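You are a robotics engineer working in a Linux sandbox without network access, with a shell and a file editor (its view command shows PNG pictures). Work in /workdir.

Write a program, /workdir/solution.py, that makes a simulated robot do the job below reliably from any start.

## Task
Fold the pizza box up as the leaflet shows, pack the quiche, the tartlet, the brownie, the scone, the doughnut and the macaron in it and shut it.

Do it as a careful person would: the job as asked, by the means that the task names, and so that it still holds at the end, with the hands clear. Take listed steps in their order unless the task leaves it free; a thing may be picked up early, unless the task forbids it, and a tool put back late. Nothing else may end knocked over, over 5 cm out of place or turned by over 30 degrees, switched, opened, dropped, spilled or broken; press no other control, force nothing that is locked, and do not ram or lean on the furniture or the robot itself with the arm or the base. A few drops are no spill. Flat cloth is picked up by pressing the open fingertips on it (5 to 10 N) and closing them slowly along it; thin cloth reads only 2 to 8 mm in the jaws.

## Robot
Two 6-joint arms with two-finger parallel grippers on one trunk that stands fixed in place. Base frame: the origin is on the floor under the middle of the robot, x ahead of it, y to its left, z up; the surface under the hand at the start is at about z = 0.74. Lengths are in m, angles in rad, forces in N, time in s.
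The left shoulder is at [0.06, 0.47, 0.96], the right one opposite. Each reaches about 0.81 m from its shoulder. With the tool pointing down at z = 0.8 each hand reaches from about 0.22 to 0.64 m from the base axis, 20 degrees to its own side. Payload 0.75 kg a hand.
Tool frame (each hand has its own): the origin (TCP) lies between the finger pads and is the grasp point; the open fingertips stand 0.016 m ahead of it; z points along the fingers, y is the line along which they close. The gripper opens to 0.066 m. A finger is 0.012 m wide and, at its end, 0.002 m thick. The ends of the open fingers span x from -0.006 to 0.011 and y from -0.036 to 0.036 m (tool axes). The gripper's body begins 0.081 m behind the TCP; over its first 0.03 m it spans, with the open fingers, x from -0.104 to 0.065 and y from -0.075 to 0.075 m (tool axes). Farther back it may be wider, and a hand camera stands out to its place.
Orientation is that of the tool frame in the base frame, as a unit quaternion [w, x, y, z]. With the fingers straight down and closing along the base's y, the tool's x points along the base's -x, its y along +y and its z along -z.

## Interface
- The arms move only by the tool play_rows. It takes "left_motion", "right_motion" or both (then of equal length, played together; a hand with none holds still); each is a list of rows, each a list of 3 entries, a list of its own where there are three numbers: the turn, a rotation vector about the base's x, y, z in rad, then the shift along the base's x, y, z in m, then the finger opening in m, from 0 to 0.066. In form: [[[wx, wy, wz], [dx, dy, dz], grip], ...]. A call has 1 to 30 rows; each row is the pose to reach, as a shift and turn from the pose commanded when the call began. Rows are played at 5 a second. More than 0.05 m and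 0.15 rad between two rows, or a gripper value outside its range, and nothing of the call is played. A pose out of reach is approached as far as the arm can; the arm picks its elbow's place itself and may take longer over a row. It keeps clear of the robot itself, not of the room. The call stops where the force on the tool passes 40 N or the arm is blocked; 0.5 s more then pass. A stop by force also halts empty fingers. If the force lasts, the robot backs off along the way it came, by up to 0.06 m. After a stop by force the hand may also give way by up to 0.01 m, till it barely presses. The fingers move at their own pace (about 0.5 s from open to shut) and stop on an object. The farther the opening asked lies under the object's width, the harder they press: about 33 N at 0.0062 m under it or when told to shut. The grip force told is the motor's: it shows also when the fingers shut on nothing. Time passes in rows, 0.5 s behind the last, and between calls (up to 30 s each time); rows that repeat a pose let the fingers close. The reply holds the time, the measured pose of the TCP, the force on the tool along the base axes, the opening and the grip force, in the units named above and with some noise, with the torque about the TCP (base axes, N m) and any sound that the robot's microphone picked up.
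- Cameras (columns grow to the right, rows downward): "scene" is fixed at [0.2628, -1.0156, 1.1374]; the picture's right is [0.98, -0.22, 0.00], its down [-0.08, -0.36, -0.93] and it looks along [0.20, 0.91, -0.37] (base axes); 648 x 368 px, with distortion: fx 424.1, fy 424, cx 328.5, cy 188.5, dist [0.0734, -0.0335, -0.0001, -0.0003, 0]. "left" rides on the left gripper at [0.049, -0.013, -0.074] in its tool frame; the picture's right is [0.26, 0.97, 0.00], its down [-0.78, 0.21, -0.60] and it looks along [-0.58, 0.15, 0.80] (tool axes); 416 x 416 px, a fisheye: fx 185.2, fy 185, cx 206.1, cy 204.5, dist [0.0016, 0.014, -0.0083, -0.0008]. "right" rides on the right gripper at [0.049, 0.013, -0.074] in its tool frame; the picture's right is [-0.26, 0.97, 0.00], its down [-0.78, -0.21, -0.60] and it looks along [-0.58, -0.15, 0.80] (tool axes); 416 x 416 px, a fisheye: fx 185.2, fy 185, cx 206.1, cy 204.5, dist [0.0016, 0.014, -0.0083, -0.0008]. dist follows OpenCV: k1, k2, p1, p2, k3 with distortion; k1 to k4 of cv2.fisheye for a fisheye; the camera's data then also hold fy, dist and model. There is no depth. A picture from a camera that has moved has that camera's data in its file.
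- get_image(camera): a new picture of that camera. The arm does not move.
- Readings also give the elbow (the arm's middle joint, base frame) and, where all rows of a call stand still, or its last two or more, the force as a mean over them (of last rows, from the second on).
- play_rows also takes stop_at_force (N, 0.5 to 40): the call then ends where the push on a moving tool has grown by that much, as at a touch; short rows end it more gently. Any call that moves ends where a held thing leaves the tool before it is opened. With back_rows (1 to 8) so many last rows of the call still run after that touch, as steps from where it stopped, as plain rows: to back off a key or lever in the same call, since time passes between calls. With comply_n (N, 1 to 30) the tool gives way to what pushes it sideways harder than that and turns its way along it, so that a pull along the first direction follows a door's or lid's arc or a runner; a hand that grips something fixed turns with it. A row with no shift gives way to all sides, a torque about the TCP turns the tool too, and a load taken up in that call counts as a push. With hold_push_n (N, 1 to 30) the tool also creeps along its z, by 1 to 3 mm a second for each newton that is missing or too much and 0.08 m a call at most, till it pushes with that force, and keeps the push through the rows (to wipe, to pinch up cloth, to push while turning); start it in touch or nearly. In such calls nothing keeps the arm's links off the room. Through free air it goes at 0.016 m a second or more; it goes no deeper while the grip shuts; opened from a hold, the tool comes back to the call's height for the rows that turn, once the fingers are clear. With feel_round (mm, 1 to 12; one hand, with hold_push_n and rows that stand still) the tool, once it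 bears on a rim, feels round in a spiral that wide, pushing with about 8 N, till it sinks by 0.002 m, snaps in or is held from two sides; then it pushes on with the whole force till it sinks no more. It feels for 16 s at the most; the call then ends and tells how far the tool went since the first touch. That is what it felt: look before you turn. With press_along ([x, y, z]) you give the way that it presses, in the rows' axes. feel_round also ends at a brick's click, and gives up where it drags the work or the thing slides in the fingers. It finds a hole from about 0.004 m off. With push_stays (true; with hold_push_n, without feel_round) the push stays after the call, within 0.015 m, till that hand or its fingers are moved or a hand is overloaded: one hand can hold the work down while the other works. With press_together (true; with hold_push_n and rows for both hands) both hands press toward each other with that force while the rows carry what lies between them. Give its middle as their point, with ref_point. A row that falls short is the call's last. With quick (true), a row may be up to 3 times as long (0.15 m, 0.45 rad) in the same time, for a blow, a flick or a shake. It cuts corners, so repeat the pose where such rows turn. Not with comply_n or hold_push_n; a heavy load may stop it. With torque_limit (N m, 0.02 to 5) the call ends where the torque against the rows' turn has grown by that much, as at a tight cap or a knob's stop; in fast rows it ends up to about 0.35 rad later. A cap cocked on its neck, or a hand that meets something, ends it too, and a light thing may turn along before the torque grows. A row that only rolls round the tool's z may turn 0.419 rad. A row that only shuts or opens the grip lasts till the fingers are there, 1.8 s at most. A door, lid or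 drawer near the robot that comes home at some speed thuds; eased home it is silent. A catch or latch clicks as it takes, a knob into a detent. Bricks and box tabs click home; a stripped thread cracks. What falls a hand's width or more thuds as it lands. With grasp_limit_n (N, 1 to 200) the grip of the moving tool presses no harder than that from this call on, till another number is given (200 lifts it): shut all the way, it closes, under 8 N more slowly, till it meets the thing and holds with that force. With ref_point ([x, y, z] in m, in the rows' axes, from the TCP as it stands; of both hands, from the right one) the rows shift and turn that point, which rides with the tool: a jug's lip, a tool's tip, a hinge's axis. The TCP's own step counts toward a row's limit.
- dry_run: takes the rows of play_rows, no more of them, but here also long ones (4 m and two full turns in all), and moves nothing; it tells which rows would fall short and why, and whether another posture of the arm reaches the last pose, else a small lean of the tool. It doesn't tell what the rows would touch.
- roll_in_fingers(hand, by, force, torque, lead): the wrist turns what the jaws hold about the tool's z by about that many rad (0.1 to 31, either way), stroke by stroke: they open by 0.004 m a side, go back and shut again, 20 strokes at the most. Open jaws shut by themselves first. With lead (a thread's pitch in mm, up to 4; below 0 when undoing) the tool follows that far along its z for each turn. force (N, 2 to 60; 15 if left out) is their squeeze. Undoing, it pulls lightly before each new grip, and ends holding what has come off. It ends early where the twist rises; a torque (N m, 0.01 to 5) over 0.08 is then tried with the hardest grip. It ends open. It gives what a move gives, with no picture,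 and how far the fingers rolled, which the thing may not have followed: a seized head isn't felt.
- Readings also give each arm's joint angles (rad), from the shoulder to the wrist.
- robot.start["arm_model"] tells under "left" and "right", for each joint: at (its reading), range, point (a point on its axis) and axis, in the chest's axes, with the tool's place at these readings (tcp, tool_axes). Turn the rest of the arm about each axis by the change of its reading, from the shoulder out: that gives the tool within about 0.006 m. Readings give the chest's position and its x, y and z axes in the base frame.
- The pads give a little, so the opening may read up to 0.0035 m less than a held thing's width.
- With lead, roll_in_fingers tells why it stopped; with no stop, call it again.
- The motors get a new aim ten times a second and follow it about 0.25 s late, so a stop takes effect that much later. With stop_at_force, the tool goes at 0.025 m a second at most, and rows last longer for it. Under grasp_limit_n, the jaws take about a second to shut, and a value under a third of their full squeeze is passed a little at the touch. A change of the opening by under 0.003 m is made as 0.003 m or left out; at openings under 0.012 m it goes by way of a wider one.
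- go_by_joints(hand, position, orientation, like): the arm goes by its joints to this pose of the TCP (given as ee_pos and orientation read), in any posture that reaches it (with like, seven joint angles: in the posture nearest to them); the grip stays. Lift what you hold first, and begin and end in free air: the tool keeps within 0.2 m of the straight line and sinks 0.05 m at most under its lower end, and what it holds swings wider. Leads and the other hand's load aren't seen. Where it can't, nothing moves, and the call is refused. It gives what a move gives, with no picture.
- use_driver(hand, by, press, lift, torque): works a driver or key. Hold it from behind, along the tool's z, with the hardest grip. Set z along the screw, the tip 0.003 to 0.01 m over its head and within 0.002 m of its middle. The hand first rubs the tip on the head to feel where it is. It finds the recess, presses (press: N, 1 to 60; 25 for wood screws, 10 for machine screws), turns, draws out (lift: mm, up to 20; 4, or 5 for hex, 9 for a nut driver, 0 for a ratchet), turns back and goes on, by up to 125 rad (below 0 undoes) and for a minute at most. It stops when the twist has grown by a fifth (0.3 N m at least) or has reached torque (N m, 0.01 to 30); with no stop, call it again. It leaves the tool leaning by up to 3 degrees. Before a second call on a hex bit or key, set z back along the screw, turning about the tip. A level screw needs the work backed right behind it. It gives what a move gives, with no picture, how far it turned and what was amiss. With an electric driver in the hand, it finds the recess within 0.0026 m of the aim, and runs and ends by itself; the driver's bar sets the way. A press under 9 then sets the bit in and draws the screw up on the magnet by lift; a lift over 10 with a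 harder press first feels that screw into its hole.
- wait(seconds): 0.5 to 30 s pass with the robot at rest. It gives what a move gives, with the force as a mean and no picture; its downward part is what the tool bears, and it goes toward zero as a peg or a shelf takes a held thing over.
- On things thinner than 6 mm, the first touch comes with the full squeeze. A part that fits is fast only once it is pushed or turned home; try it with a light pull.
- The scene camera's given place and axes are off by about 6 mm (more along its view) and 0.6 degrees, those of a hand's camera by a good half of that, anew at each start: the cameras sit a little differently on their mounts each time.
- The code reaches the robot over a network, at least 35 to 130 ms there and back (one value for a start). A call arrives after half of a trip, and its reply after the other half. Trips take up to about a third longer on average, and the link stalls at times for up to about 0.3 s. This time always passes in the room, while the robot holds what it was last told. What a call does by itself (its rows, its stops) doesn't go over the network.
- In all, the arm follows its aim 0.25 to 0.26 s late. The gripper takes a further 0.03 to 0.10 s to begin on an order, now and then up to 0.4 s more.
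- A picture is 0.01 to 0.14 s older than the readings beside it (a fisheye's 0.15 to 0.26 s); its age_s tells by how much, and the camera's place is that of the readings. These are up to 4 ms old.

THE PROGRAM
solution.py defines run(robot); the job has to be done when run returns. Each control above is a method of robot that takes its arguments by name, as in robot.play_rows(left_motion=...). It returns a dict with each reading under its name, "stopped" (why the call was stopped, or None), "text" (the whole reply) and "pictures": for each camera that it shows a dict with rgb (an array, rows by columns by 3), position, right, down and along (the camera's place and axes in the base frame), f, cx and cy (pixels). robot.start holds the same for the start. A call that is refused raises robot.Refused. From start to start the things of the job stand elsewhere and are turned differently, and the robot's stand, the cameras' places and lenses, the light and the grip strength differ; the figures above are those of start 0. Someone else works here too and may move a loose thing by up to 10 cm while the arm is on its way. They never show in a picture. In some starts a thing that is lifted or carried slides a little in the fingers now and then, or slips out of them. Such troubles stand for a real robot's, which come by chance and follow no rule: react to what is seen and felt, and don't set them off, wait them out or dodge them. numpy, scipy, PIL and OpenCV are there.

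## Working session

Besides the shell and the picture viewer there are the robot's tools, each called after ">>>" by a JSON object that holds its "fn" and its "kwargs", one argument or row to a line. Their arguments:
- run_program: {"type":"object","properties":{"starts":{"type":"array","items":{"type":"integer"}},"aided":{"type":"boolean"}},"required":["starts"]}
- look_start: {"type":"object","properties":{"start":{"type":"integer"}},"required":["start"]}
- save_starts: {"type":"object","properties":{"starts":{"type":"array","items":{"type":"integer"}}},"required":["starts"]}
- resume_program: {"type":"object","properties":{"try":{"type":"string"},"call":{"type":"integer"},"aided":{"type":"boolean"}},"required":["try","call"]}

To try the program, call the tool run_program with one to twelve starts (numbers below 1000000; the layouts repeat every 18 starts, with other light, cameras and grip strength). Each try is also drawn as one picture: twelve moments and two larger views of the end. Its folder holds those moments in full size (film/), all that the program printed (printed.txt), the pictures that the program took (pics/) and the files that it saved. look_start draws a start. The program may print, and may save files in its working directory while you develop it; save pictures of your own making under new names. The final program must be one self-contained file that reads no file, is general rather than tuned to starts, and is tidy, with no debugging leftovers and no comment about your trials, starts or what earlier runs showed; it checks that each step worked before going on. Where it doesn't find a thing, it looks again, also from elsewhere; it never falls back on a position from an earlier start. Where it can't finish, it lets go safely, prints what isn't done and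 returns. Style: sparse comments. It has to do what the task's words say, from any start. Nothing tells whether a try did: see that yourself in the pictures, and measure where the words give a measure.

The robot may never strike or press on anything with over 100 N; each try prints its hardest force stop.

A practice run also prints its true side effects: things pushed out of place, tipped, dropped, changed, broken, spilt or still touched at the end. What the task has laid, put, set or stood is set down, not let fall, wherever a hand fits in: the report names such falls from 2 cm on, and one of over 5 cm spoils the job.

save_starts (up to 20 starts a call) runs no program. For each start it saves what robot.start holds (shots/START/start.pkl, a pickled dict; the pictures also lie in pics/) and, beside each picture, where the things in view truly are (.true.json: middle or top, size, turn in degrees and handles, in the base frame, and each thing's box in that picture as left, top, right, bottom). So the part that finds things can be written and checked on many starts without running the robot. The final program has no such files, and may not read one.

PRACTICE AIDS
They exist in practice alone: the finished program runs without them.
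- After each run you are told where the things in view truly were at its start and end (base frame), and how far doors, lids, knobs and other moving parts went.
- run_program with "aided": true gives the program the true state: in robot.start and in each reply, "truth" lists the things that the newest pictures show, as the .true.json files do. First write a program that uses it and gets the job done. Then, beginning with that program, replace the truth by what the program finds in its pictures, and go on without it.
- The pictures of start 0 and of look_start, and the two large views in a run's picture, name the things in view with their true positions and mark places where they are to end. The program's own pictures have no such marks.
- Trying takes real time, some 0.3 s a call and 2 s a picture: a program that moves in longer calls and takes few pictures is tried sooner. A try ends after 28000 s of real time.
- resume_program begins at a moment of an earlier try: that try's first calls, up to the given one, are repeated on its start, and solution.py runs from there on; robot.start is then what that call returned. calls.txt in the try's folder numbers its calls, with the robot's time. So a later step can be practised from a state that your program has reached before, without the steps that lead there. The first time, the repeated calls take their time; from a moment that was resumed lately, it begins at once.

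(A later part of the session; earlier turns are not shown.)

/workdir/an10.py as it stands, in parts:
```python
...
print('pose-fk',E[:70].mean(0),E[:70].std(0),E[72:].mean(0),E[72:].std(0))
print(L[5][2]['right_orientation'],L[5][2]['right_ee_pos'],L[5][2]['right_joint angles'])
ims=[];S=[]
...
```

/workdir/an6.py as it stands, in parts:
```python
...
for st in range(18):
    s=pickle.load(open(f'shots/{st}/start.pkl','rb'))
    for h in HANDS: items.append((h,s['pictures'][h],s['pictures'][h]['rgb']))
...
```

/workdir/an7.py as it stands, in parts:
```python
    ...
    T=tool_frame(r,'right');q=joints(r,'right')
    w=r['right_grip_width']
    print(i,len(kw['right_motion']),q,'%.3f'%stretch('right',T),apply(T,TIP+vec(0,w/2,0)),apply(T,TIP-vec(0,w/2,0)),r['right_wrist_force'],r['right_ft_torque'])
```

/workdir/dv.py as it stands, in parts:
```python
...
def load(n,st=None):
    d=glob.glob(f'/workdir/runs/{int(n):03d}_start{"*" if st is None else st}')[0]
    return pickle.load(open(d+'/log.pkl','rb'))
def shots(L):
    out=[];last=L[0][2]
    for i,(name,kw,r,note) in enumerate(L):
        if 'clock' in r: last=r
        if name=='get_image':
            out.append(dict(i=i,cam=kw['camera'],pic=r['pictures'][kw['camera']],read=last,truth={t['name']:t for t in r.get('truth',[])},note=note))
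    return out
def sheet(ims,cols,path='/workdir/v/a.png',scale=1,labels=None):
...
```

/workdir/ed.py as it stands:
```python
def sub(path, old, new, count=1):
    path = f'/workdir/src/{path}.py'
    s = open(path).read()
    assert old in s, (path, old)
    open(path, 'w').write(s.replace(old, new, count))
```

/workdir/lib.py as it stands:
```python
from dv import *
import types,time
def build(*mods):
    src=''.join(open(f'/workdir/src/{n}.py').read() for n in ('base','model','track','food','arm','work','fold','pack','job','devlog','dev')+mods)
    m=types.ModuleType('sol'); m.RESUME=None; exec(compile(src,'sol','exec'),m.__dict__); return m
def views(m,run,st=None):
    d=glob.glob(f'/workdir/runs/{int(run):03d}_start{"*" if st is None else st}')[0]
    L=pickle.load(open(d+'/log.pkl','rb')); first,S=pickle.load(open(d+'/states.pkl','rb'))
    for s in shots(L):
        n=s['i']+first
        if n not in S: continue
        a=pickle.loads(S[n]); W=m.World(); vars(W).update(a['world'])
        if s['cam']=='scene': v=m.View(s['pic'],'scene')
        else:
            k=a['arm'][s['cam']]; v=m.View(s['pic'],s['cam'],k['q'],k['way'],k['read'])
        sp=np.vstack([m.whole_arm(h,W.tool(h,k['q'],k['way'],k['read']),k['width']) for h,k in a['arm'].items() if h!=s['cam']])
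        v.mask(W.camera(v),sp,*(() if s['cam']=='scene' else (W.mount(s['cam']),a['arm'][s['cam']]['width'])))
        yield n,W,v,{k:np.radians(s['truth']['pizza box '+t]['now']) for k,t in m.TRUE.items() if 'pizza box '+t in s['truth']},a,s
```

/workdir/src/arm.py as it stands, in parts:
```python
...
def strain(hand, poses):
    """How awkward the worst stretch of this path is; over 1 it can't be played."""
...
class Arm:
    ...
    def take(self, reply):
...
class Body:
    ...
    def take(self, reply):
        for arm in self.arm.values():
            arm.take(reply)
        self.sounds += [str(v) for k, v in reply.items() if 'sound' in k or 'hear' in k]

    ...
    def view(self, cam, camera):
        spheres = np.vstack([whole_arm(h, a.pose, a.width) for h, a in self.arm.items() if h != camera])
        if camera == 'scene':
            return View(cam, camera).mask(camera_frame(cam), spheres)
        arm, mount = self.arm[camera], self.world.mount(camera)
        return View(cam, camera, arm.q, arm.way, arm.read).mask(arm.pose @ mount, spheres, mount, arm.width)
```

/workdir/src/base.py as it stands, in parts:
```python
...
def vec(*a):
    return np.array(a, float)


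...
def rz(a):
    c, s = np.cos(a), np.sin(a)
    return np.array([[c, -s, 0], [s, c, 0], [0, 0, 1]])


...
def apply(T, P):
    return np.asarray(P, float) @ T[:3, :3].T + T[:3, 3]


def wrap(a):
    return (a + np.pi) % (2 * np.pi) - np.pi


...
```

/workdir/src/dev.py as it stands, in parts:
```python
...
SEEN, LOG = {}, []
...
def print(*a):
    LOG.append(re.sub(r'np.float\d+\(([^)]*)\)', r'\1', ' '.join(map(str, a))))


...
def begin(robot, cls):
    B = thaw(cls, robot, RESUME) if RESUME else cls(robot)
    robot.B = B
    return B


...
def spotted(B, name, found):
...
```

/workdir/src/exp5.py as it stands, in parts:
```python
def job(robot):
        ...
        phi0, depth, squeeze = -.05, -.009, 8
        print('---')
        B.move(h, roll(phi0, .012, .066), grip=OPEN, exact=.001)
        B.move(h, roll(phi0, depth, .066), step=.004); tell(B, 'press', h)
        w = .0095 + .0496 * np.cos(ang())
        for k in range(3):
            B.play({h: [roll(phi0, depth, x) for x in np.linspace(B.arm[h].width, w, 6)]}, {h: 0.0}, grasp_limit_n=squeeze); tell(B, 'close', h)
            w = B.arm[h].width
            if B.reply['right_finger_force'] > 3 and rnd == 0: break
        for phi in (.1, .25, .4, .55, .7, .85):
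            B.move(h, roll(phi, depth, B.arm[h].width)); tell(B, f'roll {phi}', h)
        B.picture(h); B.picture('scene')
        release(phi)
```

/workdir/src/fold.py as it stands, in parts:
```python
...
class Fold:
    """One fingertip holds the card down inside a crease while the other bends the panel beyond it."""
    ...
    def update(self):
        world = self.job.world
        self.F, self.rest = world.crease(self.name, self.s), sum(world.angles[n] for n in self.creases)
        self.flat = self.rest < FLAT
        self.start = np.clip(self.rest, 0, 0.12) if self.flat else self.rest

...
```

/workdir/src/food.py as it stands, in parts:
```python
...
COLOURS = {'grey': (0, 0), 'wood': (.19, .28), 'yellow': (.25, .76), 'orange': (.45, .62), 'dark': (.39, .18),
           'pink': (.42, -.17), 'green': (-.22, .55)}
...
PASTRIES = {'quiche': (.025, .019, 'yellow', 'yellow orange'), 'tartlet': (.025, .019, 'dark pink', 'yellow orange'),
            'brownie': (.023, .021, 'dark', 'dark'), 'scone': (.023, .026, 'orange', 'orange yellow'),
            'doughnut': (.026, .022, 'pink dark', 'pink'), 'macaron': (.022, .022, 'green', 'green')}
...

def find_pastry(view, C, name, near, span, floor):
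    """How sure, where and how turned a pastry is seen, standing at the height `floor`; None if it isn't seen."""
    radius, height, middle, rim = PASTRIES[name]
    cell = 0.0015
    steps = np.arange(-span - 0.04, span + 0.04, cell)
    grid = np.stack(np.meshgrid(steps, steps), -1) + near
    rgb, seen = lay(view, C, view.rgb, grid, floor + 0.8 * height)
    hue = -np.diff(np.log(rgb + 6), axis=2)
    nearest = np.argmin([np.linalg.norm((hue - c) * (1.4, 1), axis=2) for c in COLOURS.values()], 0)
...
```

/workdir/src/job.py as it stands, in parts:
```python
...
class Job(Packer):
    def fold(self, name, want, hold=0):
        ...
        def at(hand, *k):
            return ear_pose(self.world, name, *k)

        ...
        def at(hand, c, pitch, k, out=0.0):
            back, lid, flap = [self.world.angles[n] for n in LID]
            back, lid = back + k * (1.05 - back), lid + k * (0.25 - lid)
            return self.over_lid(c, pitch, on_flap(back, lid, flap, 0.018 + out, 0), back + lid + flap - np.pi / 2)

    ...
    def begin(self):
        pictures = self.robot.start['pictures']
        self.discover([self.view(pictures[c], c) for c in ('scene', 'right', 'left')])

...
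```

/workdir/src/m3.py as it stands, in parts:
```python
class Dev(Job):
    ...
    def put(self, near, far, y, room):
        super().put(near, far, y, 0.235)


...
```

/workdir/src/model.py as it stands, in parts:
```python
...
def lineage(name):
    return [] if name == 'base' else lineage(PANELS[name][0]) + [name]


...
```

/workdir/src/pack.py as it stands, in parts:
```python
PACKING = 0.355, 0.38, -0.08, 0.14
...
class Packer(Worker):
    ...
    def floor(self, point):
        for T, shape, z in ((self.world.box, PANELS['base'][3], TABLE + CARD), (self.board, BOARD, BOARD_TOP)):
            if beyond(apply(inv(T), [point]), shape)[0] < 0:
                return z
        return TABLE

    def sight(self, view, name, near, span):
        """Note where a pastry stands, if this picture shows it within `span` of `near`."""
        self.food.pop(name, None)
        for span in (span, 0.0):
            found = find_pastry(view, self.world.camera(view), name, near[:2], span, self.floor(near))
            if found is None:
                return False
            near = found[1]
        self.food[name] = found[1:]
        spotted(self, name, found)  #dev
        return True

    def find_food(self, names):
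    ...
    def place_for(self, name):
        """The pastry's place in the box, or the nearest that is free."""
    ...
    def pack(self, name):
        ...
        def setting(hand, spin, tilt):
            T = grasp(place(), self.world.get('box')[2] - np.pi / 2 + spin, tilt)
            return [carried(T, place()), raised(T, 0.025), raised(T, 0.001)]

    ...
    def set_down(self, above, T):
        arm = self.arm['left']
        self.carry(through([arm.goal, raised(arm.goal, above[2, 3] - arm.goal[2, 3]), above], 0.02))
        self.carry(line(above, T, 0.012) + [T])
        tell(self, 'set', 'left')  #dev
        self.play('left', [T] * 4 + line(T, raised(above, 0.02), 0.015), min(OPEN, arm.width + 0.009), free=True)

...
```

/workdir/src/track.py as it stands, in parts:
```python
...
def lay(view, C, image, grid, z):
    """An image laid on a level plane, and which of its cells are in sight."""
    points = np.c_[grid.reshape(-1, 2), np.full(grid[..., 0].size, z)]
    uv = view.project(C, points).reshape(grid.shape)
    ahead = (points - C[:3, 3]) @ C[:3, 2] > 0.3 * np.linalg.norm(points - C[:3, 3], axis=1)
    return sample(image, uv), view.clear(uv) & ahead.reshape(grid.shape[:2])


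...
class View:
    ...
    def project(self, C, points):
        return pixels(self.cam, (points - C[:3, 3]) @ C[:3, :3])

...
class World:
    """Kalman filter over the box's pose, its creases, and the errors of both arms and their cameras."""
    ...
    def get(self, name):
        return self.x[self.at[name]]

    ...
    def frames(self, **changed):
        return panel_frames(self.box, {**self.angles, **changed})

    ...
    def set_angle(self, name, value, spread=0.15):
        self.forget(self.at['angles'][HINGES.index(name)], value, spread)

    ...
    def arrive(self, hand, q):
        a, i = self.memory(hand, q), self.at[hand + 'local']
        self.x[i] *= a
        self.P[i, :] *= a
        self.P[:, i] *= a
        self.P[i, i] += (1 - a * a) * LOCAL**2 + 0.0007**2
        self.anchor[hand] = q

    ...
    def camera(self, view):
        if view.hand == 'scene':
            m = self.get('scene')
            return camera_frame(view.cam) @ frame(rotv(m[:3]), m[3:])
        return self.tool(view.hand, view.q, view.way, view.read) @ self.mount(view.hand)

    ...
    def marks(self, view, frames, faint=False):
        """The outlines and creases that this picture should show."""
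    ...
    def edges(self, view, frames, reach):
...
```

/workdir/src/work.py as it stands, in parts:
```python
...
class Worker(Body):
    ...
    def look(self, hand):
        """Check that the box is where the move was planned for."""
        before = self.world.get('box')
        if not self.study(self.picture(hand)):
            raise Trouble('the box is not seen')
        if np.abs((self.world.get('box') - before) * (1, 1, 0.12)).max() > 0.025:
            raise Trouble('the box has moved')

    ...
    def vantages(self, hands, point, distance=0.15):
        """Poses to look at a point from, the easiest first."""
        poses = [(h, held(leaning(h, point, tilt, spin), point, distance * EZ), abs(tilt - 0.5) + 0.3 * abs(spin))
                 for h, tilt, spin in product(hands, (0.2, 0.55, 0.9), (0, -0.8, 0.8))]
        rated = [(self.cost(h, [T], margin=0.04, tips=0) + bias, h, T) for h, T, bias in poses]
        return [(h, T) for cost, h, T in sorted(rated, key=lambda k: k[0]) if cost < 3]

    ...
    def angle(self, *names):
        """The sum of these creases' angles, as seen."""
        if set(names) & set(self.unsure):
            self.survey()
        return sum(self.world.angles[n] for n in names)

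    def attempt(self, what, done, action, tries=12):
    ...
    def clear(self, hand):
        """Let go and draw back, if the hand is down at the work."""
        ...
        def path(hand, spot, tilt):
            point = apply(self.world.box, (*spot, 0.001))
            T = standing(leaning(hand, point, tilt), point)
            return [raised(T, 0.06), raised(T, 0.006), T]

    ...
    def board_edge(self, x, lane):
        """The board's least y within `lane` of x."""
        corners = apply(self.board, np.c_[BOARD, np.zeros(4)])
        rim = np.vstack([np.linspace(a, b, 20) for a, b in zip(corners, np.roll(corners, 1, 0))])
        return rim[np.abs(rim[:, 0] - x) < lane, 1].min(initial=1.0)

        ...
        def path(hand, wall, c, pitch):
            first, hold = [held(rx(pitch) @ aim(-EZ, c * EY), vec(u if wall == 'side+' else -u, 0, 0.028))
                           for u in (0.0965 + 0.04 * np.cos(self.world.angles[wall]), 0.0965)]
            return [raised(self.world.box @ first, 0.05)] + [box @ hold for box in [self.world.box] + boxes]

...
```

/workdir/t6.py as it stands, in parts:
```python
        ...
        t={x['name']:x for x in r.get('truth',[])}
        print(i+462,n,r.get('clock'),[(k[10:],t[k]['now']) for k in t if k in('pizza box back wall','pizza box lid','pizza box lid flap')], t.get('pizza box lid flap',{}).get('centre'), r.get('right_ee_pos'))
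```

View /workdir/v/a.png

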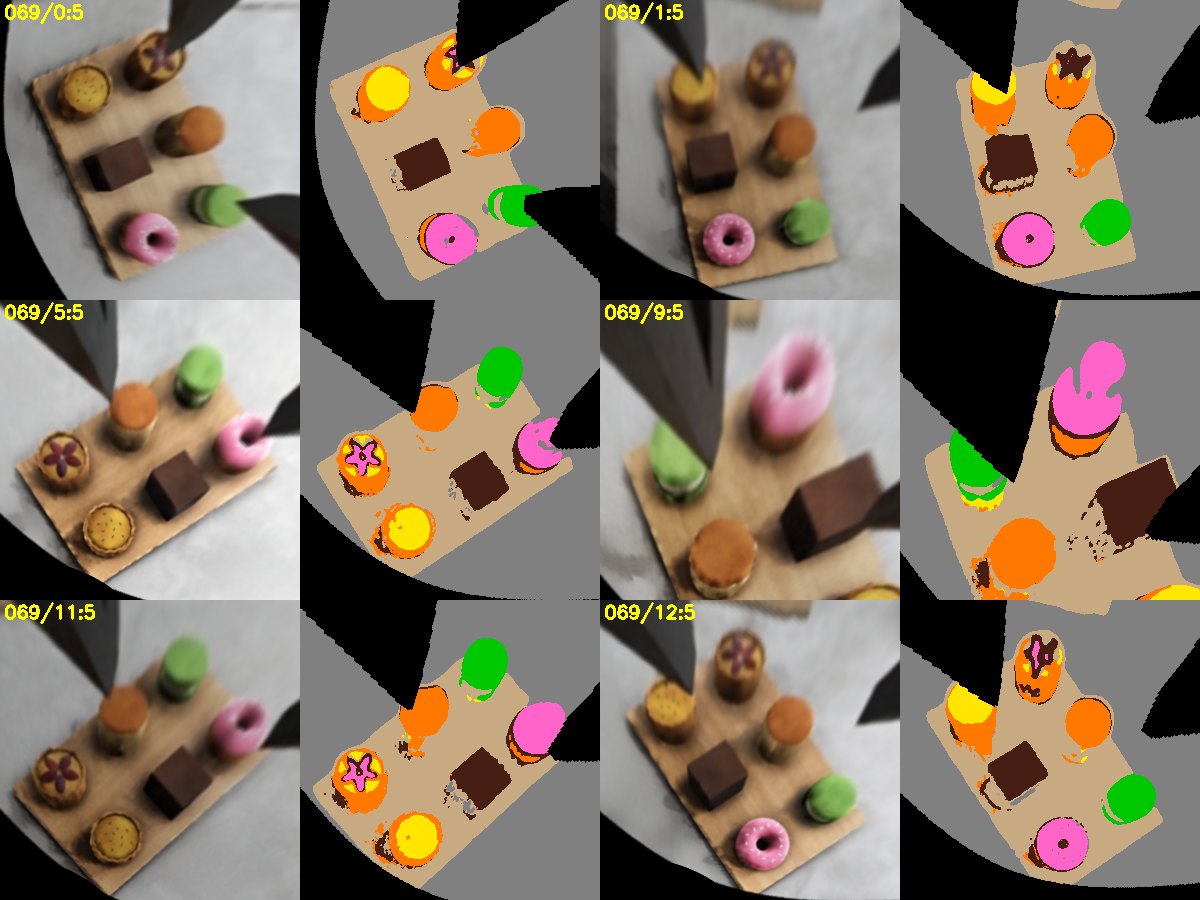

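```bash
cd /workdir; cat > /tmp/p.py <<'EOF'
import sys; sys.path.insert(0,'/workdir')
from ed import sub
s = open('/workdir/src/food.py').read()
i = s.index("def find_pastry")
new = '''def find_pastry(view, C, name, near, span, taken=()):
    """How sure, where and how turned a pastry is seen that stands within `span` of `near`, away from the places `taken`."""
    radius, height, middle, rim = PASTRIES[name]
    cell = 0.0015
    steps = np.arange(-span - 0.04, span + 0.04, cell)
    grid = np.stack(np.meshgrid(steps, steps), -1) + near[:2]
    rgb, seen = lay(view, C, view.rgb, grid, near[2] + 0.88 * height)
    hue = -np.diff(np.log(rgb + 6), axis=2)
    nearest = np.argmin([np.linalg.norm((hue - c) * (1.4, 1), axis=2) for c in COLOURS.values()], 0)
    x, y = np.meshgrid(*[np.arange(-27, 28) * cell] * 2)
    foot = (C[:2, 3] - near[:2]) * height / max(0.03, C[2, 3] - near[2])

    def share(names, kernel):
        where = np.isin(nearest, [list(COLOURS).index(n) for n in names.split()]) & seen
        met, shown = [cv2.filter2D(k.astype(np.float32), -1, kernel / kernel.sum(), borderType=cv2.BORDER_CONSTANT) for k in (where, seen)]
        return met.clip(0) / shown.clip(0.7)

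    def size(turn, down=0.0):
        a, b = np.tensordot(rz(-turn)[:2, :2], [x - down * foot[0], y - down * foot[1]], 1)
        return np.maximum(np.abs(a) / 0.023, np.abs(b) / 0.02) if name == 'brownie' else np.hypot(a, b) / radius

    def around(turn, low, high):
        return (np.min([size(turn, k) for k in (0, 0.3, 0.6, 0.9)], 0) > low) & (size(turn) < high)

    r, whole = np.hypot(x, y) / radius, middle + ' ' + rim
    score = np.sqrt((1.5 * share(middle, r < 0.55)).clip(0, 1) * share(rim, (r > 0.6) & (r < 0.95)))
    score -= 0.7 * share(whole, around(0, 1.25, 1.6))
    for point in taken:
        score[np.linalg.norm(grid - point[:2], axis=2) < 0.035] = 0
    k = np.unravel_index(score.argmax(), score.shape)
    best = (-np.inf,)
    for turn in np.arange(0, np.pi, 0.06) if name == 'brownie' else [0.0]:
        fits = cv2.GaussianBlur(share(whole, size(turn) < 1) - 0.5 * share(whole, around(turn, 1, 1.3)), (0, 0), 1.2)
        fits[np.linalg.norm(grid - grid[k], axis=2) > 0.012] = -1
        best = max(best, (fits.max(), *grid.reshape(-1, 2)[fits.argmax()], turn))
    return score[k], vec(*best[1:3], near[2]), best[3]
'''
open('/workdir/src/food.py','w').write(s[:i]+new)
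sub('pack', """            found = find_pastry(view, self.world.camera(view), name, near[:2], span, self.floor(near))
            if found is None:
                return False
            near = found[1]
        self.food[name] = found[1:]
        spotted(self, name, found)  #dev
        return True
""", """            score, near, turn = find_pastry(view, self.world.camera(view), name, vec(*near[:2], self.floor(near)), span,
                                            [point for point, _ in self.food.values()])
        spotted(self, name, (score, near, turn))  #dev
        if score > 0.6:
            self.food[name] = near, turn
        return name in self.food
""")
EOF
python3 /tmp/p.py
cat > t25.py <<'EOF'
from lib import *
m=build()
for arg in sys.argv[1:]:
  run,_,st=arg.partition('/')
  for n,W,v,T,a,s in views(m,run,st or None):
    if v.hand!='left': continue
    C=W.camera(v); out=[]
    for name in m.PASTRIES:
        t=s['truth'].get(name)
        if not t: continue
        p=np.array(t['centre']); p[2]-=m.PASTRIES[name][1]/2
        if p[2]>0.76 or np.linalg.norm(p[:2]-C[:2,3])>0.22 or not v.clear(v.project(C,p[None]+[0,0,.02]))[0]: continue
        taken=[np.array(s['truth'][k]['centre']) for k in list(m.PASTRIES)[:list(m.PASTRIES).index(name)] if k in s['truth']]
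        near=p
        for span in (0.06,0): sc,near,turn=m.find_pastry(v,C,name,near,span,taken)
        fp=m.find_pastry(v,C,name,p,0.15,taken+[near,near+[.012,0,0],near-[.012,0,0]])[0]
        out.append(f"{name[0]}{sc:.2f}/{fp:.1f}({(near-p)[0]*1e3:.0f},{(near-p)[1]*1e3:.0f})"+(f"t{np.degrees(m.wrap(4*(turn-np.radians(t['yaw']))))/4:.0f}" if name=='brownie' else ''))
    if out: print(arg,n,' '.join(out).replace('0.','.'))
EOF
python3 t25.py 069/0 069/1 069/5 069/11 069/12 | awk '{k=$1; c[k]++; if (c[k]<=2 || k=="069/11") print}'; python3 t25.py 068 | head -7
```

```text
069/0 5 q1.00/.6(3,-0) b.96/.1(6,-0)t2 s.96/.5(-5,1) d.95/.0(-2,-2)
069/0 29 q.99/.4(9,-0) t.78/.2(3,3) b.99/.1(16,1)t2 s.99/.6(7,1)
069/1 5 b.99/.2(-2,3)t0 s.95/.8(-6,10) d1.00/.0(-3,6) m1.00/.0(-5,6)
069/5 5 q.97/.4(10,-12) t.89/.4(7,-12) b.95/.3(12,-17)t-3 s.99/.4(7,-12) d.92/.2(-0,-8)
069/11 5 q.97/.4(4,-17) t.91/.4(3,-18) b.93/.3(9,-21)t-1 s1.00/.4(4,-20) d1.00/.3(4,-14)
069/11 20 q1.00/.4(13,-18) t.80/.2(9,-24) b.93/.4(33,-39)t16
069/11 32 q1.00/.1(7,-5)
069/11 35 t.90/.4(7,-6) b.91/.2(10,-9)t-1 s.98/.4(9,-5)
069/11 38 q1.00/.1(7,-3)
069/11 55 t.85/.2(9,-6) b.95/.2(18,-15)t44 s.97/.3(7,-5)
069/11 60 q1.00/.2(7,-5)
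069/11 64 q.99/.4(7,-2) t.88/.1(6,-2)
069/11 67 b.92/.3(10,-9)t-1 s1.00/.2(6,-6) d.95/.1(-0,-3) m.99/.3(3,-5)
069/11 74 q.80/.3(4,12) t.83/.1(4,-3)
069/11 78 q.99/.4(7,-3) t.88/.3(7,-3) b.98/.1(7,-6)t-1
069/11 81 s1.00/.2(7,-8) d.93/.0(6,-5) m1.00/.0(7,-6)
069/11 86 q.87/.6(3,-5) t.29/.5(9,-96) b.95/.4(6,-8)t6
069/11 90 q1.00/.3(4,-5) t.86/.3(4,-3) b.94/.2(7,-8)t6 s.99/.4(4,-3)
069/11 93 d.94/.0(1,-2) m1.00/.0(6,-2)
069/11 100 q.00/.0(-65,28) b.61/.3(-0,7)t-1 s.99/.3(1,-11)
069/11 104 q1.00/.3(4,-5) b.99/.2(4,-9)t-1 s.94/.6(4,-6) d.83/.0(4,-2)
069/11 107 m1.00/.0(4,-5)
069/11 113 t.05/.2(76,61) b1.00/.2(7,-9)t-1 s.10/.0(48,67) d.81/.0(-0,-0)
069/11 117 t.83/.3(6,-2) b.99/.2(9,-8)t-1 s.94/.5(7,-5) d.81/.1(4,-0) m1.00/.0(7,-3)
069/12 5 q1.00/.3(3,-2) b.94/.2(4,-5)t2 s.99/.7(1,1) d.99/.1(1,1) m1.00/.0(3,1)
068 691 t.87/.4(1,10) b.96/.1(4,7)t-0 s1.00/.6(1,7) d.99/.2(4,10) m1.00/.0(1,7)
068 694 q.99/.5(-5,6) t.89/.1(-5,1)
068 703 q.99/.0(10,-0)
068 706 t.90/.1(-2,7)
068 712 t.87/.4(1,10) b.95/.1(4,7)t3 s1.00/.6(-0,9) d.99/.2(4,10) m1.00/.0(1,7)
068 715 t.91/.0(-3,7)
068 721 t.86/.4(-0,12) b.96/.1(4,9)t-0 s.99/.6(-0,10) d.99/.2(4,12) m1.00/.0(1,7)
```

```bash
cd /workdir; sed -i 's/if score > 0.6:/if score > 0.7:/' src/pack.py; cat > t26.py <<'EOF'
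from lib import *
m=build()
class Fake:
    class Refused(Exception): pass
for st in range(18):
    start=pickle.load(open(f'shots/{st}/start.pkl','rb'))
    import json
    tr=[t for t in json.load(open(glob.glob(f'shots/{st}/pics/*scene.true.json')[0])) if t['name']=='pizza box'][0] if 0 else None
    r=Fake(); r.start=start; r.log=[('start',{},start,None)]; r.count=0
    m.LOG.clear(); B=m.Job(r); B.begin()
    print(st,' | '.join(k[7:].replace(' at','') for k in m.LOG), B.world.get('leftoffset').round(2))
EOF
python3 t26.py
```

```text
0 s 0.88/360(434,-171,-1): | r 0.93/269(430,-171,-1): | l 0.90/130(432,-173,-2): [-0.   -0.   -0.    0.01 -0.02  0.01]
1 s 0.86/382(509,-204,14): | r 0.87/215(509,-201,13): | l 0.59/50 0.24/71(509,-202,13): [-0.01  0.    0.    0.02  0.01  0.03]
2 s 0.90/360(430,-269,-4): | r 0.94/305(436,-268,-4): | l 0.77/87(437,-269,-4): [ 0.01 -0.   -0.01  0.03 -0.03 -0.02]
3 s 0.92/229(411,-166,-29): | r 0.88/316(415,-161,-29): | l 0.84/128(415,-162,-30): [-0.02  0.    0.    0.02  0.02  0.04]
4 s 0.83/403(452,-260,25): | r 0.94/274(452,-258,24): | l 0.78/56(450,-256,25): [-0.    0.    0.   -0.    0.   -0.02]
5 s 0.89/391(445,-251,11): | r 0.94/276(445,-253,11): | l 0.11/85 0.89/89(445,-252,11): [-0.01 -0.   -0.01  0.07 -0.06  0.07]
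6 s 0.89/403(486,-199,12): | r 0.92/246(497,-189,11): | l 0.78/92(497,-189,11): [-0.01 -0.    0.    0.03  0.02 -0.  ]
7 s 0.86/353(384,-87,31): | r 0.96/270(379,-86,31): | l 0.90/71(379,-87,31): [-0.01 -0.   -0.    0.01  0.02 -0.  ]
8 s 0.71/334(325,-95,12): | r 0.97/264(327,-93,12): | l 0.93/113(326,-93,12): [-0.02 -0.   -0.    0.05  0.01  0.04]
9 s 0.87/372(440,-125,4): | r 0.94/282(447,-122,4): | l 0.44/133 0.41/141(472,-149,1): [-0.06 -0.04 -0.04 -0.02  0.05 -0.04]
10 s 0.79/382(387,-93,-25): | r 0.81/275(382,-94,-24): | l 0.89/139(385,-95,-25): [-0.   -0.   -0.    0.04  0.02  0.02]
11 s 0.86/357(385,-166,-1): | r 0.95/307(392,-157,-1): | l 0.83/40(393,-158,-1): [ 0.01 -0.   -0.01  0.04 -0.03 -0.03]
12 s 0.85/392(497,-195,11): | r 0.93/270(501,-196,11): | l 0.89/118(499,-194,11): [-0.01  0.   -0.    0.02 -0.01  0.04]
13 s 0.87/372(398,-238,8): | r 0.94/288(408,-223,7): | l 0.84/47(408,-223,7): [ 0.01 -0.   -0.01  0.05 -0.02 -0.  ]
14 s 0.61/323(433,-271,-13): | r 0.94/318(451,-259,-14): | l 0.85/71(449,-257,-14): [ 0.01  0.   -0.   -0.01 -0.02  0.  ]
15 s 0.88/360(385,-164,2): | r 0.92/301(388,-161,1): | l 0.92/156(385,-159,2): [-0.   -0.   -0.01  0.03 -0.    0.03]
16 s 0.77/192(299,-150,-7): | r 0.82/294(304,-145,-7): | l 0.86/48(304,-145,-7): [ 0.   -0.    0.   -0.04 -0.   -0.02]
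17 s 0.67/291(387,-212,-13): | r 0.94/335(389,-215,-13): | l 0.91/117(391,-216,-14): [ 0.    0.    0.   -0.01 -0.01  0.04]
```

```bash
cd /workdir; python3 - <<'EOF'
from lib import *
m=build()
L=load(69,9); start=L[0][2]
class Fake:
    class Refused(Exception): pass
r=Fake(); r.start=start; r.log=[('start',{},start,None)]; r.count=0
B=m.Job(r); B.begin(); W=B.world
print(m.LOG)
v=B.view(start['pictures']['left'],'left')
C,(p,pts,uv,nn,g,t,cr,free)=W.marks(v,W.frames(),True)
im=cv2.resize(np.clip(v.cam['rgb']*1.1,0,255).astype(np.uint8),None,fx=1.5,fy=1.5,interpolation=cv2.INTER_CUBIC).copy()
for (x,y),f in zip(uv*1.5+.25,free): cv2.circle(im,(int(x),int(y)),1,(0,255,0) if f else (0,0,255),-1)
ims=[im]
for n,W,v,T,a,s in views(m,65):
    if n==414:
        C,(p,pts,uv,nn,g,t,cr,free)=W.marks(v,W.frames())
        r_,_,found,_,crease=W.edges(v,W.frames(),3)
        im=cv2.resize(np.clip(v.cam['rgb']*1.1,0,255).astype(np.uint8),None,fx=1.5,fy=1.5,interpolation=cv2.INTER_CUBIC).copy()
        for (x,y),f in zip(uv*1.5+.25,found&(abs(r_)<1.5)): cv2.circle(im,(int(x),int(y)),1,(0,255,0) if f else (255,0,0),-1)
        ims.append(im)
sheet(ims,2)
EOF
```

```text
['0 look s 0.87/372 e(-10,-1,0): box(450,-124,741,4,t0)', '0 look r 0.94/282 e(-3,2,-0):', '0 look l 0.44/133 0.41/141 e(22,-25,-3):']
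```

View /workdir/v/a.png

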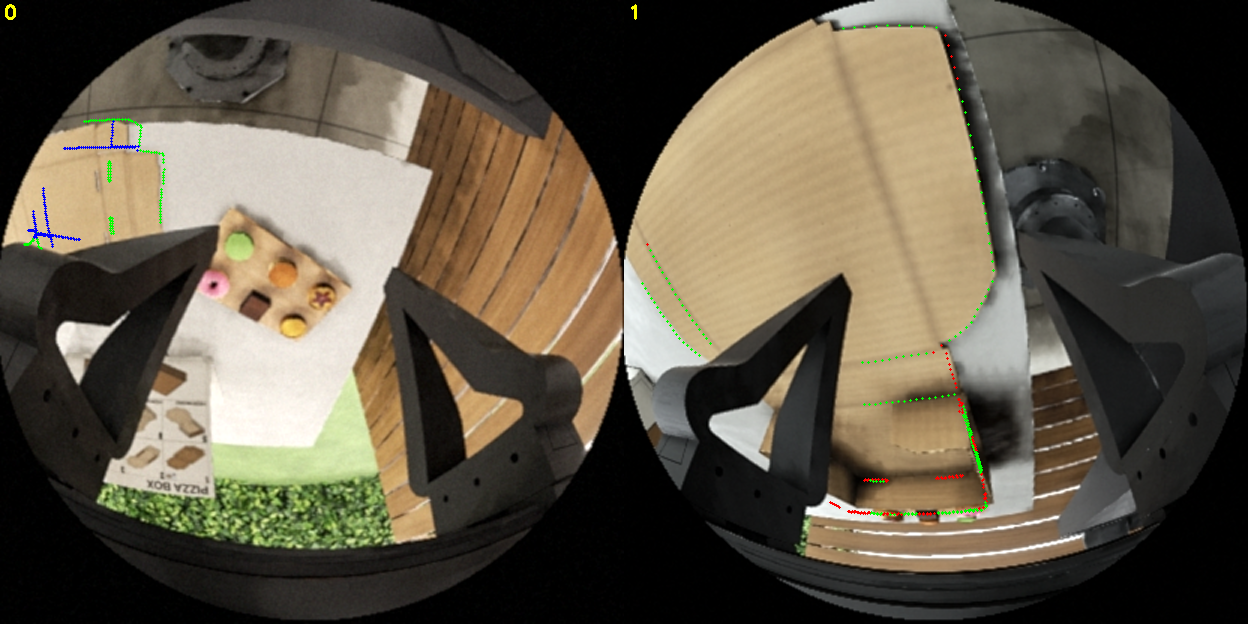

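```bash
cd /workdir; cat > t27.py <<'EOF'
from lib import *
m=build()
for arg in sys.argv[1:]:
    d=glob.glob(f'runs/{arg}*')[0]
    L=pickle.load(open(d+'/log.pkl','rb')); first,S=pickle.load(open(d+'/states.pkl','rb'))
    out=[]
    for s in shots(L):
        n=s['i']+first
        if n in S and n-1 in S:
            a,b=[pickle.loads(S[k]) for k in (n-1,n)]
            W=m.World(); vars(W).update(a['world'])
            if s['cam']!='scene': W.arrive(s['cam'],b['arm'][s['cam']]['q'])
            i=np.concatenate([v for k,v in W.at.items() if k not in('box','angles') and 'mount' not in k])
            dx=(b['world']['x']-W.x)[i]
            out.append(round(dx@np.linalg.solve(W.P[np.ix_(i,i)],dx)))
    print(arg,len(out),np.percentile(out,[50,90]),sorted(out)[-6:])
EOF
python3 t27.py 056 057 059 062 065 068 069_start0 069_start5 069_start11 069_start12 069_start9
python3 - <<'EOF'
from lib import *
m=build()
class Fake:
    class Refused(Exception): pass
for st in range(18):
    start=pickle.load(open(f'shots/{st}/start.pkl','rb'))
    r=Fake(); r.start=start; r.log=[('start',{},start,None)]; r.count=0
    B=m.Job(r); W=B.world; old=B.study; ds=[]
    def study(v,spans):
        x,P=W.x.copy(),W.P.copy(); ok=old(v,spans)
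        i=np.concatenate([v for k,v in W.at.items() if k not in('box','angles') and 'mount' not in k]); dx=(W.x-x)[i]
        ds.append(round(dx@np.linalg.solve(P[np.ix_(i,i)],dx))); return ok
    B.study=study; B.begin(); print(st,ds,end='; ')
EOF
```

```text
056 34 [0.  2.7] [1, 2, 3, 3, 4, 10]
057 63 [1. 2.] [3, 4, 4, 5, 7, 8]
059 63 [0. 2.] [3, 4, 5, 8, 10, 16]
062 14 [1.5 7.1] [2, 3, 3, 5, 8, 8]
065 68 [1.  8.3] [11, 13, 15, 15, 18, 36]
068 16 [0. 1.] [0, 0, 0, 1, 1, 2]
069_start0 15 [1.  3.2] [2, 2, 2, 2, 4, 11]
069_start5 13 [1.  2.8] [1, 2, 2, 2, 3, 5]
069_start11 25 [0. 2.] [1, 2, 2, 2, 2, 2]
069_start12 11 [2. 6.] [2, 3, 5, 5, 6, 6]
069_start9 12 [ 5.  25.6] [5, 7, 8, 13, 27, 83]
0 [2, 1, 0]; 1 [1, 3, 1]; 2 [0, 1, 1]; 3 [1, 3, 1]; 4 [2, 1, 0]; 5 [1, 2, 6]; 6 [2, 6, 0]; 7 [2, 4, 0]; 8 [0, 0, 2]; 9 [2, 4, 41]; 10 [1, 3, 1]; 11 [0, 2, 2]; 12 [1, 2, 1]; 13 [0, 6, 2]; 14 [2, 5, 0]; 15 [0, 1, 1]; 16 [1, 2, 1]; 17 [2, 1, 1]; 
```

```bash
cd /workdir; cat > /tmp/p.py <<'EOF'
import sys; sys.path.insert(0,'/workdir')
from ed import sub
sub('work', "            best = max(best, (score - 1.5 * span, world.x, world.P, settled), key=lambda k: k[0])\n",
"            score -= 1.5 * span + 0.01 * max(0, world.surprise(x, P) - 8)\n            best = max(best, (score, world.x, world.P, settled), key=lambda k: k[0])\n")
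sub('track', "    def agreement(self, view):", '''    def surprise(self, x, P):
        """How unlikely it is that the arms' and cameras' errors have changed so much from the state x."""
        i = np.concatenate([k for name, k in self.at.items() if name not in ('box', 'angles') and 'mount' not in name])
        change = (self.x - x)[i]
        return change @ np.linalg.solve(P[np.ix_(i, i)], change)

    def agreement(self, view):''')
sub('work', "def vantages(self, hands, point, distance=0.15):", "def vantages(self, hands, point, distance=0.15, lean=0.5):")
sub('work', "abs(tilt - 0.5) + 0.3 * abs(spin)", "abs(tilt - lean) + 0.3 * abs(spin)")
sub('pack', "self.vantages(['left'], point, 0.13)", "self.vantages(['left'], point, 0.21, 0.2)")
sub('work', "if strain(option[0], poses) > 1.8:", "if strain(option[0], poses) > 1.3:")
EOF
python3 /tmp/p.py
cat > t28.py <<'EOF'
from lib import *
m=build()
class Fake:
    class Refused(Exception): pass
start=pickle.load(open(f'shots/3/start.pkl','rb'))
r=Fake(); r.start=start; r.log=[('start',{},start,None)]; r.count=0
B=m.Job(r); W=B.world
for n in ('side+','side-','front','top','inner')+m.EARS: W.set_angle(n,1.56)
for yaw in (-.5,-.25,0,.25,.5):
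  for y in (-.17,-.13,-.08):
    row=[]
    for x in (.36,.40,.44):
        W.x[W.at['box']]=x,y,yaw; out=[]
        for st in (0,.55,1.35):
            W.set_angle('wing+',st)
            out.append(min(m.strain('right',m.Fold(B,'wing+','right',c,0,s).path(3.1)) for c in (-1,1) for s in (-.01,.02)))
        row.append('/'.join(f'{k:.1f}' for k in out))
    print(yaw,y,*row)
EOF
python3 t28.py
```

```text
-0.5 -0.17 1.0/0.7/1.5 1.0/0.6/1.2 0.9/0.5/1.3
-0.5 -0.13 0.8/0.4/1.2 0.7/0.4/0.9 0.7/0.5/1.0
-0.5 -0.08 0.5/0.2/0.8 0.4/0.3/0.7 0.4/0.3/0.7
-0.25 -0.17 1.8/1.0/2.2 1.6/1.1/2.3 1.2/1.2/2.2
-0.25 -0.13 1.3/0.7/1.7 1.2/0.8/1.8 1.0/1.1/1.6
-0.25 -0.08 0.9/0.6/1.2 0.8/0.7/1.3 0.7/0.9/1.2
0 -0.17 2.4/2.5/2.1 2.7/2.0/1.9 2.5/2.7/1.8
0 -0.13 1.7/1.6/2.1 2.1/1.9/1.9 2.4/2.6/1.8
0 -0.08 1.2/1.3/2.0 1.5/1.7/1.8 1.6/2.1/1.3
0.25 -0.17 2.6/2.8/1.7 2.3/2.5/1.7 2.1/2.3/1.4
0.25 -0.13 2.5/2.7/1.7 2.3/2.5/1.5 2.0/2.2/1.2
0.25 -0.08 2.4/2.6/2.1 2.2/2.4/1.4 2.3/2.1/1.7
0.5 -0.17 1.8/2.5/1.0 1.3/2.1/0.6 1.8/1.6/0.8
0.5 -0.13 2.1/2.4/1.4 1.7/2.2/0.8 1.9/1.8/1.0
0.5 -0.08 2.0/2.2/1.5 1.8/2.0/0.8 1.8/1.8/1.5
```

```bash
cd /workdir; cat > /tmp/p.py <<'EOF'
import sys; sys.path.insert(0,'/workdir')
from ed import sub
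sub('work', '''    def put(self, near, far, y, room):
        """See that the box is between two x, at y but `room` short of the board, and square if it has a wall to turn it by."""''',
'''    def put(self, near, far, y, room, heading=0.0):
        """See that the box is between two x, at y but `room` short of the board, and turned to `heading` if it has a wall to turn it by."""''')
sub('work', "0 if walls else yaw", "heading if walls else yaw")
sub('fold', "job, hand, arm, press = self.job, self.hand, self.arm, 20 if 'lid' in lineage(self.name) else 27", "job, hand, arm, press = self.job, self.hand, self.arm, 27")
sub('job', "self.put(*((0.41, 0.425) if name == 'wing-' else (0.38, 0.42)), -0.13, 0.15)", "self.put(*((0.41, 0.425, -0.13, 0.15) if name == 'wing-' else (0.39, 0.42, -0.09, 0.15, -0.5)))")
sub('job', """        for name in ('wing-', 'wing+'):
            self.attempt(name, lambda: self.angle(name) > 1.48, partial(self.wing, name))
        self.attempt('flap', lambda: self.angle('flap') > 0.75, self.flap)
""", """        self.attempt('flap', lambda: self.angle('flap') > 0.75, self.flap)
        for name in ('wing-', 'wing+'):
            self.attempt(name, lambda: self.angle(name) > 1.48, partial(self.wing, name))
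""")
sub('job', "self.put(0.38, 0.425, -0.13, 0.15)\n        self.fold('flap'", "self.put(0.375, 0.425, -0.14, 0.15)\n        self.fold('flap'")
sub('pack', "PACKING = 0.355, 0.38, -0.08, 0.14", "PACKING = 0.355, 0.375, -0.055, 0.135")
sub('pack', """            self.look('left')
        except Trouble:
            if arm.width > 0.03:
                self.set_down(above, T)
            raise
        self.set_down(*setting(*to)[::2])
""", """            self.look('left')
            self.set_down(*setting(*to)[::2])
        except Trouble:
            for _ in range(3):
                with suppress(Trouble):
                    if arm.grip == 0:
                        self.set_down(above, T)
            raise
""")
EOF
python3 /tmp/p.py
cat > t29.py <<'EOF'
from lib import *
import json
m=build()
class Fake:
    class Refused(Exception): pass
for st in (0,2,9,12,14,15):
    start=pickle.load(open(f'shots/{st}/start.pkl','rb'))
    r=Fake(); r.start=start; r.log=[('start',{},start,None)]; r.count=0
    B=m.Job(r); B.begin(); W=B.world
    for n in ('side+','side-','front','top','inner','wing+','wing-')+m.EARS: W.set_angle(n,1.56)
    T={}
    for f in glob.glob(f'shots/{st}/pics/*.true.json'):
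        j=json.load(open(f)); T.update({t['name']:t for t in (j if isinstance(j,list) else j['things'])})
    B.food={n:(np.r_[T[n]['centre'][:2],.75],np.radians(T[n]['yaw'])) for n in m.PASTRIES if n in T}
    y=min(m.PACKING[2],B.board_edge(.37,.16)-m.PACKING[3]); W.x[W.at['box']]=.382,y-.025,0
    B.put=B.park=lambda *a:None
    B.arm['right'].take({'right_ee_pos':[.28,-.33,.98],'right_orientation':[0,0,1,0],'right_joint angles':[.5,0,0,1.5,0,1.5,.5],'right_grip_width':.066,'right_finger_force':0,'right_wrist_force':[0,0,0]})
    def travel(*a): raise StopIteration
    B.travel=travel; m.LOG.clear()
    for n in list(B.food):
        try: B.pack(n)
        except StopIteration: pass
        except m.Trouble: m.LOG.append('TROUBLE')
        B.food[n]=(m.apply(W.box,(*B.place_for(n),.0015)),0)
    print(st,round(y,3),' |'.join(k.replace('  chose left','').replace('cost','c').replace('strain','s').replace(' 0.',' .') for k in m.LOG))
EOF
python3 t29.py
```

```text
0 -0.055  .3 .75 c 1.88 s 1.01 | -1.15 .75 c .18 s .00 | 0 .6 c 1.21 s .88 | -0.53 .68 c .47 s .43 | .3 .45 c 1.31 s .87 | -0.4 .45 c .00 s .00 | 0 .45 c .59 s .46 | -0.41 .52 c .63 s .58 | 0 .45 c .58 s .45 | -0.26 .45 c .00 s .00 | 0 .45 c .13 s .00 | -0.28 .52 c .69 s .64
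2 -0.099  0 .6 c 5.37 s 1.93 |TROUBLE | .15 .75 c 3.10 s 1.14 | -1.3 .75 c .18 s .00 | .3 .6 c 3.43 s 1.15 | -0.55 .45 c .18 s .00 | .15 .45 c 1.33 s .94 | -0.69 .45 c .00 s .00 | 0 .52 c 1.05 s .81 | -0.56 .6 c .57 s .52 | 0 .45 c .49 s .35 | -0.68 .52 c .68 s .64
9 -0.055  .3 .75 c 1.88 s 1.01 | -0.86 .75 c .18 s .00 | 0 .6 c 1.21 s .88 | -0.82 .6 c .18 s .00 | .3 .45 c 1.31 s .87 | -0.4 .45 c .00 s .00 | 0 .45 c .59 s .46 | -0.98 .45 c .18 s .00 | 0 .45 c .58 s .45 | -0.54 .45 c .02 s .02 | 0 .45 c .13 s .00 | -1.15 .45 c .18 s .00
12 -0.075  .3 .75 c 3.15 s 1.33 |TROUBLE | 0 .75 c 1.75 s .95 | -0.12 .75 c .18 s .00 | .3 .52 c 1.97 s .98 | -1.46 .52 c .27 s .00 | 0 .45 c .83 s .70 | -0.57 .38 c .05 s .00 | 0 .45 c .79 s .65 | -0.98 .38 c .22 s .00 | 0 .45 c .27 s .14 | -0.41 .38 c .05 s .00
14 -0.097  .3 .52 c 5.33 s 1.89 |TROUBLE | .15 .75 c 2.98 s 1.11 | -1.14 .68 c .22 s .00 | .3 .6 c 3.30 s 1.12 | -0.75 .6 c .00 s .00 | .15 .45 c 1.21 s .91 | -1.24 .45 c .18 s .00 | 0 .52 c 1.03 s .78 | -1.48 .52 c .18 s .00 | 0 .45 c .47 s .33 | -1.68 .45 c .27 s .00
15 -0.087  .3 .75 c 4.19 s 1.59 |TROUBLE | 0 .75 c 2.38 s 1.11 | -1.02 .75 c .18 s .00 | .3 .6 c 2.69 s .97 | .29 .52 c .38 s .07 | 0 .45 c .99 s .85 | -1.51 .45 c .27 s .00 | 0 .52 c .92 s .67 | -1.38 .52 c .18 s .00 | 0 .45 c .38 s .24 | -1.7 .45 c .27 s .00
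```

```bash
cd /workdir; cat > t30.py <<'EOF'
from lib import *
import json
m=build()
class Fake:
    class Refused(Exception): pass
start=pickle.load(open(f'shots/2/start.pkl','rb'))
r=Fake(); r.start=start; r.log=[('start',{},start,None)]; r.count=0
B=m.Job(r); B.begin(); W=B.world
for n in ('side+','side-','front','top','inner','wing+','wing-')+m.EARS: W.set_angle(n,1.56)
B.put=B.park=lambda *a:None
B.arm['right'].take({'right_ee_pos':[.28,-.33,.98],'right_orientation':[0,0,1,0],'right_joint angles':[.5,0,0,1.5,0,1.5,.5],'right_grip_width':.066,'right_finger_force':0,'right_wrist_force':[0,0,0]})
def travel(*a): raise StopIteration
B.travel=travel
for x in (.335,.36):
  for yaw in (0,.2,.4):
    y=min(-.055,B.board_edge(x,.16+.1*yaw)-.12-.04*yaw)
    B.food={n:(np.r_[.45,.2+.05*k,.75],0) for k,n in enumerate(m.PASTRIES)}
    W.x[W.at['box']]=x,y-.012,yaw; m.LOG.clear(); out=[]
    for n in list(B.food):
        m.LOG.clear()
        try: B.pack(n)
        except (StopIteration,m.Trouble): pass
        out.append(m.LOG[0])
        B.food[n]=(m.apply(W.box,(*B.place_for(n),.0015)),0)
    print(x,yaw,round(y,3),' |'.join(k.replace('  chose left','').replace('cost','c').replace('strain','s').replace(' 0.',' .') for k in out))
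EOF
python3 t30.py; python3 - <<'EOF'
import json,glob
for st in (2,14,15,12):
    T={}
    for f in glob.glob(f'/workdir/shots/{st}/pics/*.true.json'):
        j=json.load(open(f)); T.update({t['name']:t for t in (j if isinstance(j,list) else j['things'])})
    print(st,T['pastry board']['centre'],T['pastry board']['yaw'])
EOF
```

```text
0.335 0 -0.06  .15 .75 c 1.04 s .67 | 0 .52 c .74 s .57 | 0 .45 c .68 s .54 | 0 .45 c .25 s .12 | 0 .45 c .19 s .05 | 0 .22 c .07 s .00
0.335 0.2 -0.084  .15 .75 c 1.18 s .81 | 0 .6 c 1.13 s .80 | 0 .45 c .76 s .63 | 0 .45 c .50 s .36 | 0 .45 c .18 s .04 | 0 .38 c .11 s .00
0.335 0.4 -0.108  .15 .75 c 1.78 s 1.03 | 0 .75 c 1.88 s .98 | 0 .45 c .91 s .77 | 0 .45 c .86 s .73 | 0 .45 c .25 s .11 | 0 .45 c .21 s .08
0.36 0 -0.076  .3 .75 c 1.54 s .93 | 0 .6 c 1.14 s .81 | .15 .45 c 1.13 s .85 | 0 .45 c .54 s .40 | 0 .45 c .48 s .35 | 0 .38 c .11 s .00
0.36 0.2 -0.1  .3 .75 c 2.57 s 1.19 | 0 .75 c 1.73 s .95 | .3 .52 c 1.54 s .78 | 0 .45 c .83 s .69 | 0 .45 c .47 s .33 | 0 .45 c .21 s .07
0.36 0.4 -0.123  .15 .75 c 4.02 s 1.59 | 0 .75 c 3.80 s 1.46 | 0 .52 c 2.13 s 1.03 | 0 .52 c 1.76 s .94 | 0 .52 c .53 s .29 | 0 .45 c .47 s .34
2 [0.533, 0.134, 0.745] -126.0
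14 [0.454, 0.139, 0.745] 98.0
15 [0.438, 0.204, 0.745] 143.0
12 [0.47, 0.21, 0.745] -34.0
```

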